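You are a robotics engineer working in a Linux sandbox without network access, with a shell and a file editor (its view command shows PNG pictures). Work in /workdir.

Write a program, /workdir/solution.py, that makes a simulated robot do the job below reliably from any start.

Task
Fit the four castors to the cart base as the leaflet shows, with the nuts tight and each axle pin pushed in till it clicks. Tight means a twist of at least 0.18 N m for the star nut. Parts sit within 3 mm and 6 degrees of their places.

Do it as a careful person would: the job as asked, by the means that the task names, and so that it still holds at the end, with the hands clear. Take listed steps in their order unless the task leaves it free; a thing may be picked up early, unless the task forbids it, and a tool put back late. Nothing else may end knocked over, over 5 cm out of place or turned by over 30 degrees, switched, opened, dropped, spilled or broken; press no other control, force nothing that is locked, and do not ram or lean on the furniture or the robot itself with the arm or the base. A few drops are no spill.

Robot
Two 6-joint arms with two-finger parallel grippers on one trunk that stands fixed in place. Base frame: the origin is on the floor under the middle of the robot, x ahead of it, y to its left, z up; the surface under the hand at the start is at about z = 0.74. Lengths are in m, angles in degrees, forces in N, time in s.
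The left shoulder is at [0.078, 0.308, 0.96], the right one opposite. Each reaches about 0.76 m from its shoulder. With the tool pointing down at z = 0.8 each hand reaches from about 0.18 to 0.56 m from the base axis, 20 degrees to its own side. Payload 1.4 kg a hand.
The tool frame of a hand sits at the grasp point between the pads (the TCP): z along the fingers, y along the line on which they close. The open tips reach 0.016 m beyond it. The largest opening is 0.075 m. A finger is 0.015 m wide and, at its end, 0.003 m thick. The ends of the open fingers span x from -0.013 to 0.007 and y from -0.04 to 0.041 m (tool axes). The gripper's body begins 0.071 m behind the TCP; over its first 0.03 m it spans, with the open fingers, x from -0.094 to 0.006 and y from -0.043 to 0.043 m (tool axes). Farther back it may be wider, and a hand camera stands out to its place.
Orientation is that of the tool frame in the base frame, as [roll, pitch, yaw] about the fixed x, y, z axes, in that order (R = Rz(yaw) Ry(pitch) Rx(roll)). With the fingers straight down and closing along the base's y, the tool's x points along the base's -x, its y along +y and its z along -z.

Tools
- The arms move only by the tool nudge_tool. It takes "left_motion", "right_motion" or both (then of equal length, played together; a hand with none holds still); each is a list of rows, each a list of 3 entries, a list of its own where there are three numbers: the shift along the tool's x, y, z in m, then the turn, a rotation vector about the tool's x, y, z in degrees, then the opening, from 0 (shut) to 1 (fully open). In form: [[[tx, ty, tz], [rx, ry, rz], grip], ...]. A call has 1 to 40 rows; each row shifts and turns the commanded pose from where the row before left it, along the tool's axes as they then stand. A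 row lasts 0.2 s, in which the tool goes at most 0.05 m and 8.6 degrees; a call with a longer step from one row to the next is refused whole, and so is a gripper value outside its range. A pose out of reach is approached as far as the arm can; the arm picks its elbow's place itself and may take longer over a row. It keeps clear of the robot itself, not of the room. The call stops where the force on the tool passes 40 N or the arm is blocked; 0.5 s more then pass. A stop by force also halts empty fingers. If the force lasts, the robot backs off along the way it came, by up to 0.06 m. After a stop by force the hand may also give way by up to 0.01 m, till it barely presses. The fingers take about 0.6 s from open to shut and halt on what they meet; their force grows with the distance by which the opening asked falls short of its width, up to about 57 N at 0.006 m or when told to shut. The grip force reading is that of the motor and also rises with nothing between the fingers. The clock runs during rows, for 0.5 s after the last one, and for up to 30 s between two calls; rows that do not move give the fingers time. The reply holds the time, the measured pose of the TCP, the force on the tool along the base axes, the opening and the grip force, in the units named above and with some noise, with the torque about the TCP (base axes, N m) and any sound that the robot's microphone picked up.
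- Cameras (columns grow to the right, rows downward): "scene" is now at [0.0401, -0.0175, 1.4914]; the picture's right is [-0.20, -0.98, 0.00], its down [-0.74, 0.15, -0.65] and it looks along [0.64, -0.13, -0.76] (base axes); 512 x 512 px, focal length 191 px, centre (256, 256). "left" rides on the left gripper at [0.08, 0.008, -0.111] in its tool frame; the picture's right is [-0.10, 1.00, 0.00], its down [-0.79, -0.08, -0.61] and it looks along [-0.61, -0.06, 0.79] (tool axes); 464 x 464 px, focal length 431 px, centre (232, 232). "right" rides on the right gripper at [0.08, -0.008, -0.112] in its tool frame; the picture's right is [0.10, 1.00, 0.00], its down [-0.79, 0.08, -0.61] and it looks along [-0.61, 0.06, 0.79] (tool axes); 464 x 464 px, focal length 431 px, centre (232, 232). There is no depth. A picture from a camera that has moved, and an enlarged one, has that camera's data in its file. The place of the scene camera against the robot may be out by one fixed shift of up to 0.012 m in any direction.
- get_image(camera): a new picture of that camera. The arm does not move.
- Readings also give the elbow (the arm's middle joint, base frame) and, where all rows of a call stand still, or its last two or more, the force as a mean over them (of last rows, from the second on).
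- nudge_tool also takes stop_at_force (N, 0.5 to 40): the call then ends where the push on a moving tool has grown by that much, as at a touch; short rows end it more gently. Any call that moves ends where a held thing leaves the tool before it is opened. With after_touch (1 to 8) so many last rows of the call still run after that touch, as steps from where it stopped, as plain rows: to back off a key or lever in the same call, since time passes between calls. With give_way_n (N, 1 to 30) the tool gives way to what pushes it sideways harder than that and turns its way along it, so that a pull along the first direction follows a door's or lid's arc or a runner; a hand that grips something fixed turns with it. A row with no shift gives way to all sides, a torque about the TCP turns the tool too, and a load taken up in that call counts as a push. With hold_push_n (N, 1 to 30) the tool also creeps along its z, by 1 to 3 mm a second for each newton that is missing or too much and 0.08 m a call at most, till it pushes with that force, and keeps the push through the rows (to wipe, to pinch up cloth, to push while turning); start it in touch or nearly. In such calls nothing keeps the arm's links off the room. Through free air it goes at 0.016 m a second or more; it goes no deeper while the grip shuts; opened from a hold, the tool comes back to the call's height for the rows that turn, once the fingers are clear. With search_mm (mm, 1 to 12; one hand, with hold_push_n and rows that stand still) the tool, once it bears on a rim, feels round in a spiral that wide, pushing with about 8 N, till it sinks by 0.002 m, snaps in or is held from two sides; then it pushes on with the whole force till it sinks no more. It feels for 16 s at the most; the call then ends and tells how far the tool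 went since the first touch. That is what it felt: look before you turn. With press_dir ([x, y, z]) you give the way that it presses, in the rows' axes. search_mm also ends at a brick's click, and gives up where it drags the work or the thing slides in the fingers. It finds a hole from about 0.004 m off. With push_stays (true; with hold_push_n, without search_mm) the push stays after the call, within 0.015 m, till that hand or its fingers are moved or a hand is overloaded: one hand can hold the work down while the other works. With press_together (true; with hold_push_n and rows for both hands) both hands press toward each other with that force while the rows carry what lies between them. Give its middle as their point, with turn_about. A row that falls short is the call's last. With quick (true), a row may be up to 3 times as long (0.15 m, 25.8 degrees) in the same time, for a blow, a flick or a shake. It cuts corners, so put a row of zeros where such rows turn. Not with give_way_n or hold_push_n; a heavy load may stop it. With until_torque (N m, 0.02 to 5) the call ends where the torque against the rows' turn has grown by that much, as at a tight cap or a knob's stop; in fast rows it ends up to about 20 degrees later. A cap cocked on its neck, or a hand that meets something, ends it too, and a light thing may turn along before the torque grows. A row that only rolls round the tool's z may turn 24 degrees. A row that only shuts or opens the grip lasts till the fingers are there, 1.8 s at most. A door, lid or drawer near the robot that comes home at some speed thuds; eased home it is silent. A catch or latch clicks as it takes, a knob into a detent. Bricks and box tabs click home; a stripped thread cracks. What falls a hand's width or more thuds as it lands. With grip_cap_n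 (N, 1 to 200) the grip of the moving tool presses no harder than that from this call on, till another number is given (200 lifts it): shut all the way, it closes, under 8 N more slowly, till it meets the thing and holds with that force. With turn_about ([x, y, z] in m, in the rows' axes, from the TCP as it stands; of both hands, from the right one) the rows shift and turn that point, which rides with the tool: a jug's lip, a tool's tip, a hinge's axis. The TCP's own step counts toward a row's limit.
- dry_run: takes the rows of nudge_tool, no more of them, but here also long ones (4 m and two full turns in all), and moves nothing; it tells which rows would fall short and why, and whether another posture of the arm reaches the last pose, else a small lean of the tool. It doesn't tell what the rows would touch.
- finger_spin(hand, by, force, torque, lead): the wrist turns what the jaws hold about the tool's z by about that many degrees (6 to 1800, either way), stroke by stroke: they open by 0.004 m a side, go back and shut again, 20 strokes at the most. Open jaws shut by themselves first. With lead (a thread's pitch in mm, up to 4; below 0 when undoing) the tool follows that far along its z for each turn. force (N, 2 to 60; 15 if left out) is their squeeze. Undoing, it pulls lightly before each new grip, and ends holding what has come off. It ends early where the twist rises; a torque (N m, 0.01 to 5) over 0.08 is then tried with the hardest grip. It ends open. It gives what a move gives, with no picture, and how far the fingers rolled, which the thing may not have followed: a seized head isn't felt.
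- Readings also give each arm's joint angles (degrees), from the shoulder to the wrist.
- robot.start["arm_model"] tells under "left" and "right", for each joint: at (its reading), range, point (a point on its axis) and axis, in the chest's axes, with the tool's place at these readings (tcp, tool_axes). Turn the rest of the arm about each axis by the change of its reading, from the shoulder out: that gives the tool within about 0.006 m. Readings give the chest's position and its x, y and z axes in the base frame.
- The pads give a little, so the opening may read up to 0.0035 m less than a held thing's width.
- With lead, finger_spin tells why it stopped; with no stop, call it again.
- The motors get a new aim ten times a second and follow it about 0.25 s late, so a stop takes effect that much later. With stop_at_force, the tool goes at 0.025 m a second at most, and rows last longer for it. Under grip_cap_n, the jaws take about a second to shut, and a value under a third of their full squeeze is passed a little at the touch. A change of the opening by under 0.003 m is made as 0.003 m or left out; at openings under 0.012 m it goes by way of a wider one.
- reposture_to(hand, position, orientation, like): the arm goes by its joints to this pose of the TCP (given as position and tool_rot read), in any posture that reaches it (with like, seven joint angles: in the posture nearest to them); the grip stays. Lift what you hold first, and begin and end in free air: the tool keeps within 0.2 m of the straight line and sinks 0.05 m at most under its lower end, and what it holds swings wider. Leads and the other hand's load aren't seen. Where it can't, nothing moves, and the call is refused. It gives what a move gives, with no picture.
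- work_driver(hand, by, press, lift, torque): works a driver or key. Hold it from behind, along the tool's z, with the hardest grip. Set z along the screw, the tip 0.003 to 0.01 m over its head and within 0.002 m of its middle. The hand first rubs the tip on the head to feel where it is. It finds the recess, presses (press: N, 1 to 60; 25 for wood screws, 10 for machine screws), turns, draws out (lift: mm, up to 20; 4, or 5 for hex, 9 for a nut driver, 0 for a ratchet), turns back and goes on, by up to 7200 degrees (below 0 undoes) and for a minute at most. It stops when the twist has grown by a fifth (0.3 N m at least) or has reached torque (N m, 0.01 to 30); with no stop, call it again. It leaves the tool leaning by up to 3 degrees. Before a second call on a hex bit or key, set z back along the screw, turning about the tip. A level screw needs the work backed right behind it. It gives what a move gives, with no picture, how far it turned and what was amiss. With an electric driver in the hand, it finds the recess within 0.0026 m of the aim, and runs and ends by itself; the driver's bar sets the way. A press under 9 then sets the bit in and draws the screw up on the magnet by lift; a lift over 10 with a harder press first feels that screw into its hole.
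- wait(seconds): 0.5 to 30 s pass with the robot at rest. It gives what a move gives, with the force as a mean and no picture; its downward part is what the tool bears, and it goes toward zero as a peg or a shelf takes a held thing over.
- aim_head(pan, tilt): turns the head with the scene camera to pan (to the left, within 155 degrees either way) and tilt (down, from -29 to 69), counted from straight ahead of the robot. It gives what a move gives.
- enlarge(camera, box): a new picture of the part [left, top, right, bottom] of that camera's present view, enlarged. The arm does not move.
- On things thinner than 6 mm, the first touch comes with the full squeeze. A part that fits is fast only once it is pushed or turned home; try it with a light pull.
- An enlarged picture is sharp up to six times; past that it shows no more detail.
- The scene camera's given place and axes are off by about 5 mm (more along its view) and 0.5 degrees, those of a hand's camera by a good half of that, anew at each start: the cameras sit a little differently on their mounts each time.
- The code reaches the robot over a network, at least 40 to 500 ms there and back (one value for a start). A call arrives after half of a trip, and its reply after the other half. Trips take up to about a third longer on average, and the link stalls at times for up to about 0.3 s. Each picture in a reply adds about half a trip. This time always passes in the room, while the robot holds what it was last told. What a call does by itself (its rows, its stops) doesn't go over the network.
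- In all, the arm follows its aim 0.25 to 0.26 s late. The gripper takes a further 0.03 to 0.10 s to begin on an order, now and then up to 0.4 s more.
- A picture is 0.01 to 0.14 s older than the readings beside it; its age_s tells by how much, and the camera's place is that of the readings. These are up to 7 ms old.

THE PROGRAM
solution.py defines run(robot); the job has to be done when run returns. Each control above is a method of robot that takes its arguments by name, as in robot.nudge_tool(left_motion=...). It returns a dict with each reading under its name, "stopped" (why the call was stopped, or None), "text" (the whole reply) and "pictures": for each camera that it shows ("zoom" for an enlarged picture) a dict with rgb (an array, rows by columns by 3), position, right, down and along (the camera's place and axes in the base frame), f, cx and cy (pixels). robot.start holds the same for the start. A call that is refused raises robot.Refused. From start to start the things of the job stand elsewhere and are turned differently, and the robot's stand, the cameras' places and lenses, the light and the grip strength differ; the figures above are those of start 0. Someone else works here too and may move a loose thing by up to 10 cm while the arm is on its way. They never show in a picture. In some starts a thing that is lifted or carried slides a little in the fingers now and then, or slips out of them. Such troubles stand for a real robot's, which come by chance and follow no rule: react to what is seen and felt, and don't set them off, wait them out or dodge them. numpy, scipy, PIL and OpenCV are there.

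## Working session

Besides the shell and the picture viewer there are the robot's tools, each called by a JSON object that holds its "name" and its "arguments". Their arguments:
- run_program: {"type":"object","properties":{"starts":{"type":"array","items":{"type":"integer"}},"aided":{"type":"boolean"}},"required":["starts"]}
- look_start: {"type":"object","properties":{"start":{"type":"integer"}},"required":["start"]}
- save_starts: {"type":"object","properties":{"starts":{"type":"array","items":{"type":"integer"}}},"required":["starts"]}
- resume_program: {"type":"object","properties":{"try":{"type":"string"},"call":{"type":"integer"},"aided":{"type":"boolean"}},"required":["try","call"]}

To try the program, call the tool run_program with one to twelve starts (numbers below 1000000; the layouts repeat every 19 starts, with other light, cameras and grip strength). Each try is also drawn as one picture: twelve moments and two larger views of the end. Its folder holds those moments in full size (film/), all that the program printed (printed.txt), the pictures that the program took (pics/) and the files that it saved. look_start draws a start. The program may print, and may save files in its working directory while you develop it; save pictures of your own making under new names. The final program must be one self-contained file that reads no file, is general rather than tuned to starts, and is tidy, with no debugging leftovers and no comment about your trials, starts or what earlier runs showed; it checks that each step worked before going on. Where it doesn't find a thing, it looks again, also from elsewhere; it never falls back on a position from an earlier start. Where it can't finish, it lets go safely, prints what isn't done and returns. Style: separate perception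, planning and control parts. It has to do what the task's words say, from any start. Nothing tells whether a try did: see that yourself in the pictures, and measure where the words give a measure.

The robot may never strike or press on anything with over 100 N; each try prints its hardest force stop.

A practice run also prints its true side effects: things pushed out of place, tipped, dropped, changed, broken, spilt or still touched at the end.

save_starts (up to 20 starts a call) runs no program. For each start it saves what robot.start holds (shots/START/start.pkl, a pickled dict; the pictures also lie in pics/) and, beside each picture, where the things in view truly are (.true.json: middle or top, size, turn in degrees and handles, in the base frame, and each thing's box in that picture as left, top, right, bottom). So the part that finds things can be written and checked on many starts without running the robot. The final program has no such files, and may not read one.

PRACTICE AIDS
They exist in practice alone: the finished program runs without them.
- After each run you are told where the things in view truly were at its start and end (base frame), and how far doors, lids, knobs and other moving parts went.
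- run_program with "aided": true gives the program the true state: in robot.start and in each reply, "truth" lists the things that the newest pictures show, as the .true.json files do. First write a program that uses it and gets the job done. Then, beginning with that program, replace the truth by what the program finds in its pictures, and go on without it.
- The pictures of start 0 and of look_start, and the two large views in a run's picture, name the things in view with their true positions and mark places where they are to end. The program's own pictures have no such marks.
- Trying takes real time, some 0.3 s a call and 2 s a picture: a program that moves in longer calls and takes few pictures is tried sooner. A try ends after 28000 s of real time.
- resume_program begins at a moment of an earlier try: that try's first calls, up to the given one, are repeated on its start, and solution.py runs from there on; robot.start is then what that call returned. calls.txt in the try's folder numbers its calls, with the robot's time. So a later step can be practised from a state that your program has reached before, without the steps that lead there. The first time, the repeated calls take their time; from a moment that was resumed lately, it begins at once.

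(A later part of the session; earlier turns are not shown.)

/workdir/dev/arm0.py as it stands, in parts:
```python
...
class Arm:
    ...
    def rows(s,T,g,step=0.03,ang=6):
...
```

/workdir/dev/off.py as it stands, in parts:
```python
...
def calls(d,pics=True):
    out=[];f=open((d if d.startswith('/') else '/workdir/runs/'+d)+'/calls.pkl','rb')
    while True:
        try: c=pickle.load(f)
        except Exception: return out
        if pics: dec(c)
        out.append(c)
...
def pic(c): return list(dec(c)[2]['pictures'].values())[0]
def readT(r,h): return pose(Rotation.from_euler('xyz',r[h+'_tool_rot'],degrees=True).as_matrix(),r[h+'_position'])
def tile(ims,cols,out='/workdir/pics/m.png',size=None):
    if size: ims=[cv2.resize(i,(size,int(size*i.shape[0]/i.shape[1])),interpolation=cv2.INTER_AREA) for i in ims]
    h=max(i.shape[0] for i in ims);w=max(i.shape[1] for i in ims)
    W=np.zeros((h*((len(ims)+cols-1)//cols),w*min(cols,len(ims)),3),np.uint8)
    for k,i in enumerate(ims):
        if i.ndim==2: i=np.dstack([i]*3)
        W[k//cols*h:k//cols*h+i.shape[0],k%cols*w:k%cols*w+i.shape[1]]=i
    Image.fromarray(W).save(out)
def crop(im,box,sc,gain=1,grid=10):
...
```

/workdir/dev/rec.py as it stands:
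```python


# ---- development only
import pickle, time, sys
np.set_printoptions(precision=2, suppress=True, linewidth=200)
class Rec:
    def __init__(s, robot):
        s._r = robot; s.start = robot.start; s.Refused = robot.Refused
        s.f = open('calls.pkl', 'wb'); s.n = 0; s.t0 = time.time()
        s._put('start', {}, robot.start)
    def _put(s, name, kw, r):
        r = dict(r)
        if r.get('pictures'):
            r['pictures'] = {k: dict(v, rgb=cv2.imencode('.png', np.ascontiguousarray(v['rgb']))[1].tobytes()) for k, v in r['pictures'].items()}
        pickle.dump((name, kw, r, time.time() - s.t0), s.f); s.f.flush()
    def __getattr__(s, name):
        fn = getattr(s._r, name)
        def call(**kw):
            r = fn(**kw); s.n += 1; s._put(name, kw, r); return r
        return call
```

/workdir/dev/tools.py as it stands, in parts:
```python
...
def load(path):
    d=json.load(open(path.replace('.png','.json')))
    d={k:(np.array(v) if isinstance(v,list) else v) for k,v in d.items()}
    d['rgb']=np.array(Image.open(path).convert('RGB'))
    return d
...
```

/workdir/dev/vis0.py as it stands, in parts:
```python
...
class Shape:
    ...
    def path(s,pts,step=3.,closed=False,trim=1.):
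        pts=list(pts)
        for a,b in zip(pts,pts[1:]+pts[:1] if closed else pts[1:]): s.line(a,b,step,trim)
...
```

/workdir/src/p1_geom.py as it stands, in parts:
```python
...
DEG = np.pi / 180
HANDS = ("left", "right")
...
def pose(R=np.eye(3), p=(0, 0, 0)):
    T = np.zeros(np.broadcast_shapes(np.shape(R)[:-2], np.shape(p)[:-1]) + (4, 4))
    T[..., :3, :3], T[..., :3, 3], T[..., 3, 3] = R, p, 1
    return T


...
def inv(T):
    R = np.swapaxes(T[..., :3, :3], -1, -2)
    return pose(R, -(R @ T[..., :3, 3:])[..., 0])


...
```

```bash
cd /workdir; cat > /tmp/a.py <<'E'
import sys;sys.path.insert(0,'/workdir/dev')
from off import *
seen=set()
for d in sorted(glob.glob('runs/008*')):
    C=calls(d[5:],False)
    for i,c in enumerate(C[1:]):
        for l in c[2]['text'].split('\n'):
            k=l.split(':')[0]
            if k not in C[0][2] and k not in seen: seen.add(k);print(d,i,c[0],l[:300])
C=calls('008_start2',False);print(C[1][2]['text'][:700]);print(C[1][2]['stopped'])
print([(i,c[0],round(c[3]-p[3],1)) for i,(p,c) in enumerate(zip(C,C[1:]),1)][:50])
ims=[]
for st in(12,9,18):
    C=calls(f'008_start{st}',False);ims+=[pic(c)['rgb'] for c in C if c[0]=='enlarge']
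tile(ims,4,size=384)
E
python3 /tmp/a.py
```

```text
runs/008_start0 0 nudge_tool left joints allow a turn about the tool's z of: [120.0, -120.0]
runs/008_start0 1 nudge_tool right joints allow a turn about the tool's z of: [120.0, -120.0]
runs/008_start0 3 get_image taken
runs/008_start0 4 enlarge 5.75 times; it has an f, cx and cy of its own
runs/008_start0 14 nudge_tool left_mean force: [-0.18, 0.38, 0.13]
runs/008_start0 14 nudge_tool right_mean force: [0.46, -0.61, 0.09]
runs/008_start1 4 enlarge 4.45 times; it has an f, cx and cy of its own
runs/008_start13 4 enlarge 4.74 times; it has an f, cx and cy of its own
runs/008_start14 4 enlarge 4.30 times; it has an f, cx and cy of its own
runs/008_start16 1 nudge_tool the right forearm leant on something, up to 23 N
runs/008_start16 1 nudge_tool stops so far: 1
runs/008_start16 1 nudge_tool stopped in row 9 (right hand): the arm was blocked; the commanded pose is now the measured one
runs/008_start16 4 enlarge 4.16 times; it has an f, cx and cy of its own
runs/008_start16 45 nudge_tool the right forearm leant on something, up to 26 N
runs/008_start16 45 nudge_tool stopped in row 19 (right hand): the arm was blocked; the commanded pose is now the measured one
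runs/008_start18 1 nudge_tool the right forearm leant on something, up to 16 N
runs/008_start18 1 nudge_tool stopped in row 7 (right hand): the arm was blocked; the commanded pose is now the measured one
runs/008_start18 4 enlarge 5.22 times; it has an f, cx and cy of its own
runs/008_start18 45 nudge_tool stopped in row 18 (right hand): the arm was blocked; the commanded pose is now the measured one
runs/008_start2 1 nudge_tool the right forearm leant on something, up to 34 N
runs/008_start2 1 nudge_tool stopped in row 6 (right hand): the arm was blocked (forearm on something outside); the commanded pose is now the measured one
runs/008_start2 4 enlarge 5.45 times; it has an f, cx and cy of its own
runs/008_start2 45 nudge_tool the right forearm leant on something, up to 22 N
runs/008_start2 45 nudge_tool stopped in row 17 (right hand): the arm was blocked (forearm on something outside); the commanded pose is now the measured one
runs/008_start29 1 nudge_tool the right forearm leant on something, up to 14 N
runs/008_start29 1 nudge_tool stopped in row 4 (right hand): the arm was blocked; the commanded pose is now the measured one
runs/008_start29 4 enlarge 4.92 times; it has an f, cx and cy of its own
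runs/008_start29 45 nudge_tool the right forearm leant on something, up to 33 N
runs/008_start42 4 enlarge 4.97 times; it has an f, cx and cy of its own
runs/008_start7 1 nudge_tool the right forearm leant on something, up to 12 N
runs/008_start7 1 nudge_tool stopped in row 13 (right hand): the arm was blocked (forearm on something outside); the commanded pose is now the measured one
runs/008_start7 4 enlarge 5.02 times; it has an f, cx and cy of its own
runs/008_start9 4 enlarge 4.23 times; it has an f, cx and cy of its own
time: 3.2
left_position: [0.1798, 0.5114, 0.9494]
left_tool_rot: [179.7, -0.1, -119.8]
left_ft_force: [1.9, 0.8, 0.7]
left_wrist_torque: [-0.04, 0.06, 0.01]
left_finger_gap: 0.075
left_grip_force: 0.1
left_joint angles: [-60.2, 3.8, 0.0, 107.6, 68.7, 90.3, 0.0]
left_elbow: [0.079, 0.3329, 1.223]
right_position: [0.2744, -0.4444, 0.9723]
right_tool_rot: [-179.3, 0.0, 179.8]
right_ft_force: [0.0, 0.4, 1.1]
right_wrist_torque: [-0.01, 0.02, -0.02]
right_finger_gap: 0.075
right_grip_force: 0.0
right_joint angles: [-28.9, 4.9, 0.0, 101.2, 73.5, 90.6, -28.7]
right_elbow: [0.0969, -0.3211, 1.2231]
left joints allow a turn about the tool's z of: [120.0, -120.0]
chest position: [0.0001, 0.0002, 0.959
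None
[(1, 'nudge_tool', 2.0), (2, 'nudge_tool', 1.4), (3, 'aim_head', 1.2), (4, 'get_image', 0.7), (5, 'enlarge', 0.8), (6, 'enlarge', 0.8), (7, 'enlarge', 0.8), (8, 'enlarge', 0.8), (9, 'nudge_tool', 2.3), (10, 'get_image', 1.0), (11, 'nudge_tool', 2.8), (12, 'get_image', 0.8), (13, 'nudge_tool', 2.1), (14, 'get_image', 0.9), (15, 'nudge_tool', 1.6), (16, 'get_image', 0.9), (17, 'nudge_tool', 1.7), (18, 'get_image', 1.2), (19, 'nudge_tool', 2.1), (20, 'get_image', 0.8), (21, 'nudge_tool', 2.4), (22, 'get_image', 1.0), (23, 'nudge_tool', 1.8), (24, 'get_image', 0.8), (25, 'nudge_tool', 1.5), (26, 'nudge_tool', 4.1), (27, 'nudge_tool', 2.4), (28, 'get_image', 0.8), (29, 'nudge_tool', 2.4), (30, 'get_image', 1.4), (31, 'nudge_tool', 2.1), (32, 'get_image', 0.8), (33, 'nudge_tool', 1.3), (34, 'get_image', 0.9), (35, 'nudge_tool', 1.4), (36, 'get_image', 0.9), (37, 'nudge_tool', 1.5), (38, 'get_image', 1.3), (39, 'nudge_tool', 1.8), (40, 'get_image', 1.0), (41, 'nudge_tool', 1.6), (42, 'get_image', 1.3), (43, 'nudge_tool', 3.3), (44, 'get_image', 0.9), (45, 'nudge_tool', 1.4), (46, 'nudge_tool', 3.2), (47, 'nudge_tool', 3.6), (48, 'nudge_tool', 1.0), (49, 'nudge_tool', 0.8), (50, 'nudge_tool', 0.9)]
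```

View /workdir/pics/m.png

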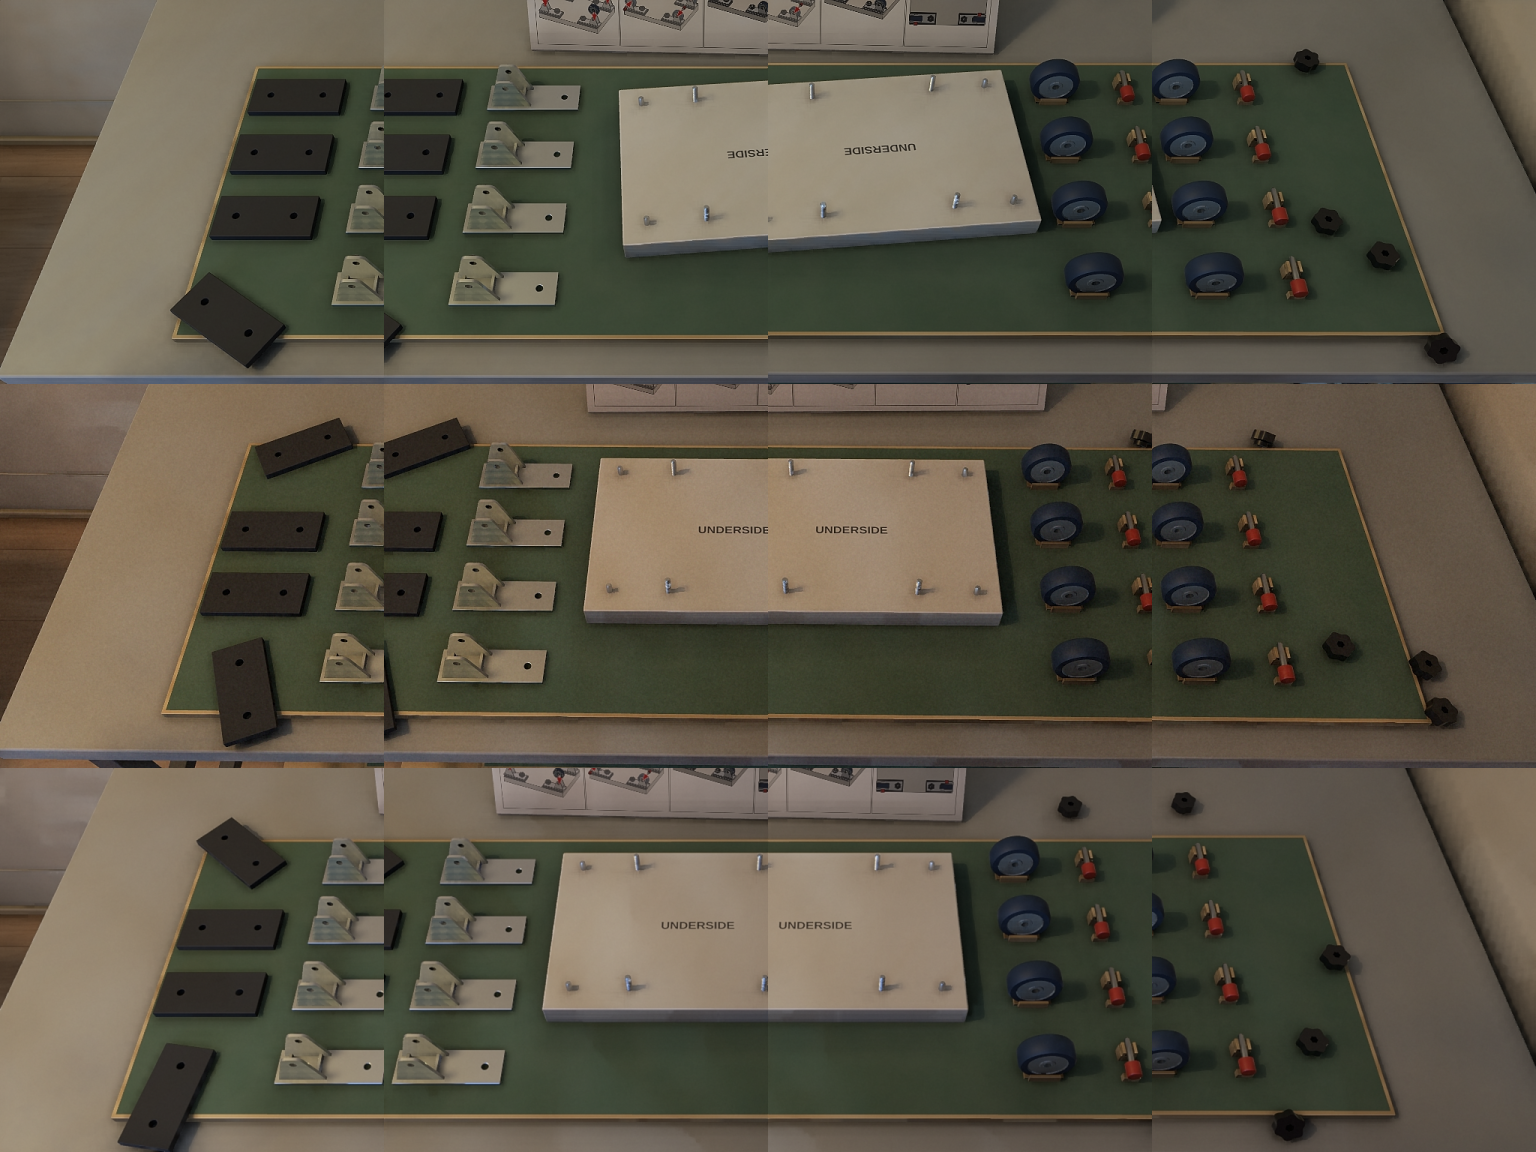

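```bash
cd /workdir
cat > /tmp/a.py <<'E'
import sys;sys.path.insert(0,'/workdir/dev')
from off import *
C=calls('008_start12',False);ims=[(i,pic(c)['rgb']) for i,c in enumerate(C) if c[0]=='get_image' and c[1]['camera']=='right']
print([i for i,_ in ims])
tile([ims[k][1] for k in(0,1,2,6,7,8)],3)
E
python3 /tmp/a.py
```

```text
[28, 30, 32, 34, 36, 38, 40, 42, 44]
```

View /workdir/pics/m.png

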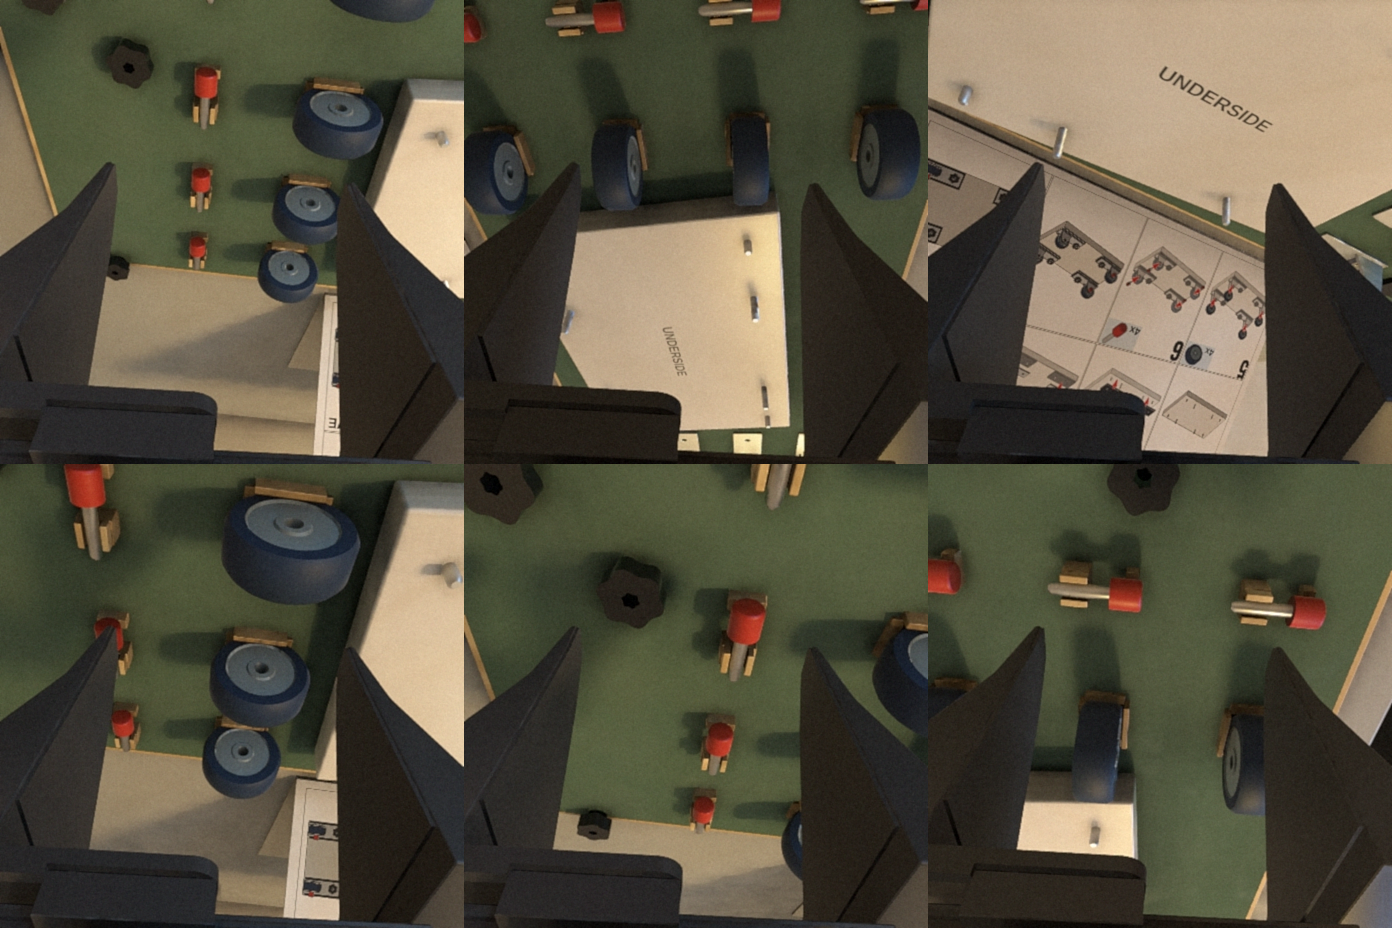

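```bash
cd /workdir; cat > /tmp/a.py <<'E'
import sys;sys.path.insert(0,'/workdir/dev')
from off import *
C=calls('008_start12',False);D=calls('008_start18',False)
tile([crop(pic(C[44])['rgb'],(110,80,230,170),4,1.5),crop(pic(C[42])['rgb'],(220,120,340,230),4,1.5),crop(pic(C[40])['rgb'],(215,5,365,145),3,1.7),
crop(pic(D[44])['rgb'],(110,60,230,170),4,1.5),crop(pic(C[42])['rgb'],(120,80,220,180),4,3),crop(pic(C[30])['rgb'],(110,100,230,220),4,1.7)],3)
E
python3 /tmp/a.py
```

```text
(no output)
```

View /workdir/pics/m.png

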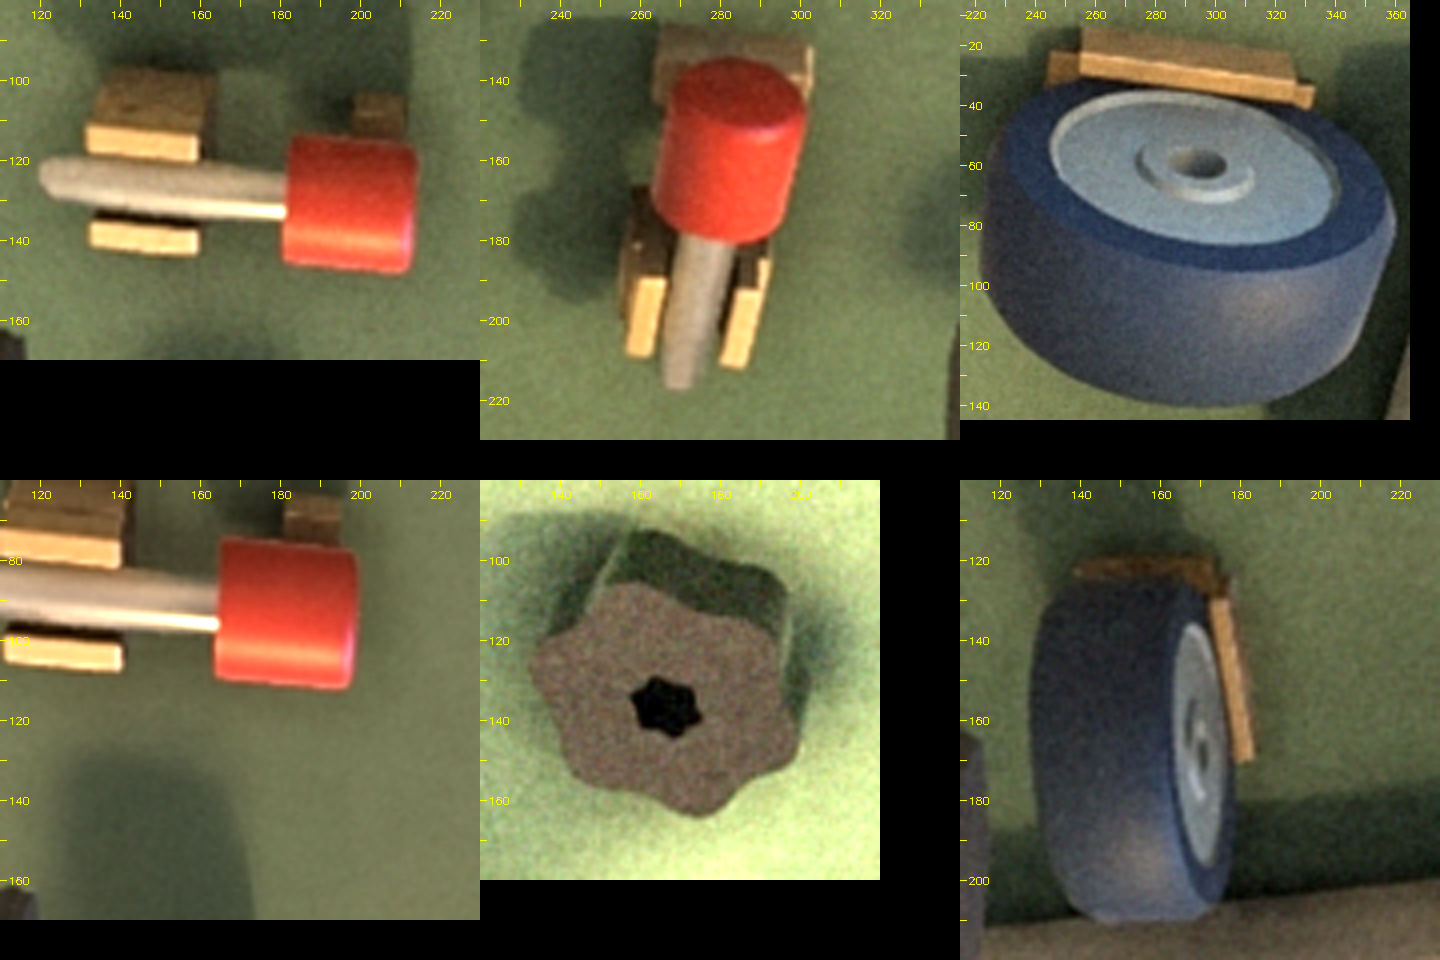

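```bash
cd /workdir; cat > /tmp/a.py <<'E'
import sys;sys.path.insert(0,'/workdir/dev')
from off import *
np.set_printoptions(precision=1)
def camT(p): return pose(Rotation.from_matrix(np.array([p['right'],p['down'],p['along']]).T).as_matrix(),p['position'])
M={h:[] for h in HANDS}
for k in range(19):
    st=pickle.load(open(f'shots/{k}/start.pkl','rb'))
    for h in HANDS: M[h].append(inv(readT(st,h))@camT(st['pictures'][h]))
for h in HANDS:
    m=np.array(M[h]);print(h,(m[:,:3,3].mean(0)*1e3).round(2),m[:,:3,3].std(0)*1e3,np.round(Rotation.from_matrix(m[:,:3,:3]).mean().as_rotvec()/DEG,2).tolist())
    M[h]=pose(Rotation.from_matrix(m[:,:3,:3]).mean().as_matrix(),m[:,:3,3].mean(0))
sets=[]
for s in(0,15):
    st,log,LL=pickle.load(open(f'runs/007_start{s}/log.pkl','rb'))
    sets.append(('left',[(l[2]['left_finger_gap'],r['pictures']['left']) for l,(t,r) in zip([l for l in log if l[0]=='gap'],LL)][:5]))
al=np.arange(28,62,.125)*DEG;be=np.arange(-.75,.75,.001)
out=[]
for h,S in sets:
    A,B=np.meshgrid(al,be,indexing='ij');d=np.stack([-np.sin(A),B,np.cos(A)],-1)@M[h][:3,:3];rows=[]
    for g,p in S:
        uv=(p['f']*d[...,:2]/d[...,2:]+232-.5).astype(np.float32);im=cv2.remap(p['rgb'],uv[...,0],uv[...,1],cv2.INTER_LINEAR);rows.append((g,im))
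    out+=[r[1] for r in rows[::2]]
    for i in list(range(8,60,4))+list(range(60,len(al),20)):
        E=[]
        for g,im in rows:
            L=cv2.GaussianBlur(im[i].astype(np.float32).mean(1)[None],(0,0),1)[0];dark=L<62
            mid=np.searchsorted(be,(0-M[h][1,3])/.14);e=[]
            for sg in(1,-1):
                j=mid
                while 0<j<len(be)-1 and not dark[j]: j+=sg
                a=j
                while 0<j<len(be)-1 and dark[j]: j+=sg
                e+=[be[a],be[j]]
            E.append(e)
        E=np.array(E);G=np.array([g for g,_ in rows]);res=[]
        for c,sg in enumerate((1,1,-1,-1)):
            k=np.polyfit(sg*G/2,E[:,c],1);rho=1/k[0];r=np.abs(np.polyval(k,sg*G/2)-E[:,c]).max()
            res.append('%6.1f %6.1f %6.1f'%((M[h][0,3]-rho*np.sin(al[i]))*1e3,(M[h][2,3]+rho*np.cos(al[i]))*1e3,(k[1]*rho+M[h][1,3])*1e3) if r<.004 and .05<rho<.3 else ' '*20)
        print('%5.1f'%(al[i]/DEG),' | '.join(res))
tile(out,1,size=1100)
E
python3 /tmp/a.py 2>&1 | grep -v Warn
```

```text
left [  80.2    7.9 -110. ] [0.7 0.8 0.2] [-28.47, -31.36, 91.77]
right [  80.2   -7.9 -111.2] [0.5 0.5 0.2] [-30.58, -27.72, 81.1]
 29.0                      |                      |                      |                     
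 29.5                      |                      |                      |                     
 30.0                      |                      |                      |                     
 30.5    6.9   14.3    0.4 |    7.8   12.7    3.1 |    6.4   15.1   -0.4 |    8.6   11.4   -2.8
 31.0    5.2   14.7    0.5 |    7.8   10.4    3.6 |    4.9   15.2   -0.5 |    8.8    8.7   -3.2
 31.5    4.1   14.1    0.4 |    8.0    7.7    3.9 |    2.8   16.2   -0.8 |    9.3    5.5   -3.6
 32.0    2.7   13.9    0.4 |    7.8    5.7    4.4 |    0.7   17.1   -1.0 |    8.8    4.1   -4.1
 32.5    1.2   13.9    0.3 |    7.6    3.9    4.8 |   -3.6   21.5   -1.8 |    8.4    2.5   -4.7
 33.0   -0.3   13.9    0.4 |    7.8    1.4    5.2 |   -4.1   19.8   -1.6 |    8.5    0.3   -5.1
 33.5   -2.2   14.3    0.4 |    7.8   -0.7    5.5 |                      |    8.3   -1.5   -5.6
 34.0   -3.2   13.6    0.4 |    7.7   -2.6    5.9 |                      |    8.3   -3.6   -6.0
 34.5   -4.2   12.6    0.4 |    7.8   -4.7    6.3 |   -6.5   16.0   -1.3 |    8.1   -5.1   -6.5
 35.0   -5.1   11.7    0.4 |    7.9   -6.8    6.6 |   -4.9   11.5   -0.2 |                     
 35.5   -5.9   10.7    0.4 |    7.8   -8.6    6.9 |   -5.7   10.3   -0.3 |    8.1   -9.0   -7.2
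 38.0  -11.1    6.8    0.5 |    7.9  -17.6    9.7 |  -10.7    6.2   -0.3 |    8.6  -18.5   -9.8
 40.5  -15.2    1.6    0.4 |                      |  -15.2    1.6   -0.3 |    8.6  -26.3  -13.1
 43.0  -19.8   -2.8    0.7 |    8.8  -33.5   15.7 |  -19.9   -2.7   -0.7 |    8.7  -33.4  -16.1
 45.5  -24.0   -7.7    1.0 |                      |  -24.0   -7.7   -1.0 |                     
 48.0  -28.4  -12.3    1.2 |                      |                      |                     
 50.5  -32.3  -17.3    1.4 |                      |                      |                     
 53.0  -36.4  -22.2    1.7 |                      |  -36.9  -21.8   -1.9 |                     
 55.5  -42.0  -26.1    2.0 |                      |  -41.1  -26.7   -2.3 |                     
 58.0                      |                      |                      |                     
 60.5                      |                      |                      |                     
 29.0                      |                      |                      |                     
 29.5                      |                      |                      |                     
 30.0                      |                      |                      |                     
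 30.5                      |                      |                      |                     
 31.0    7.0   11.6   -0.7 |    6.4   12.7   -0.1 |    6.2   13.0   -4.0 |    6.8   12.0   -4.7
 31.5    5.2   12.3   -1.9 |    6.3   10.6    0.8 |    4.8   13.0   -2.9 |    6.9    9.5   -5.3
 32.0    3.9   11.9   -1.9 |    6.1    8.5    1.3 |    2.5   14.3   -3.3 |    6.8    7.3   -5.8
 32.5    2.4   12.0   -1.9 |    6.4    5.8    1.6 |   -0.1   15.9   -3.8 |    7.0    4.7   -6.1
 33.0    1.1   11.7   -2.0 |    6.6    3.2    2.0 |   -2.8   17.8   -4.4 |    6.9    2.8   -6.6
 33.5   -0.0   11.1   -2.0 |    6.6    1.1    2.3 |                      |    7.0    0.5   -6.9
 34.0   -1.2   10.6   -2.1 |    6.4   -0.6    2.8 |                      |    6.9   -1.4   -7.4
 34.5   -3.2   11.2   -1.9 |    6.5   -2.9    3.1 |                      |    6.8   -3.3   -7.8
 35.0   -4.1   10.2   -2.0 |    6.2   -4.4    3.5 |                      |    6.8   -5.3   -8.2
 35.5   -5.3    9.7   -2.0 |    6.2   -6.4    3.8 |                      |                     
 38.0                      |    6.4  -15.7    5.7 |                      |    7.2  -16.7  -10.3
 40.5  -14.8    1.1   -1.8 |    6.4  -23.7    9.0 |  -15.6    2.1   -3.0 |    7.9  -25.4  -13.2
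 43.0                      |                      |  -19.7   -3.0   -3.1 |    7.2  -31.8  -16.7
 45.5  -24.3   -7.4   -1.3 |    6.5  -37.6   14.8 |                      |                     
 48.0  -28.4  -12.3   -1.0 |                      |  -28.4  -12.3   -3.7 |                     
 50.5  -32.2  -17.4   -0.9 |                      |  -33.2  -16.6   -4.1 |                     
 53.0  -37.6  -21.3   -0.5 |                      |  -36.5  -22.1   -4.2 |                     
 55.5                      |                      |  -40.3  -27.2   -4.3 |                     
 58.0                      |                      |                      |                     
 60.5                      |                      |                      |                     
```

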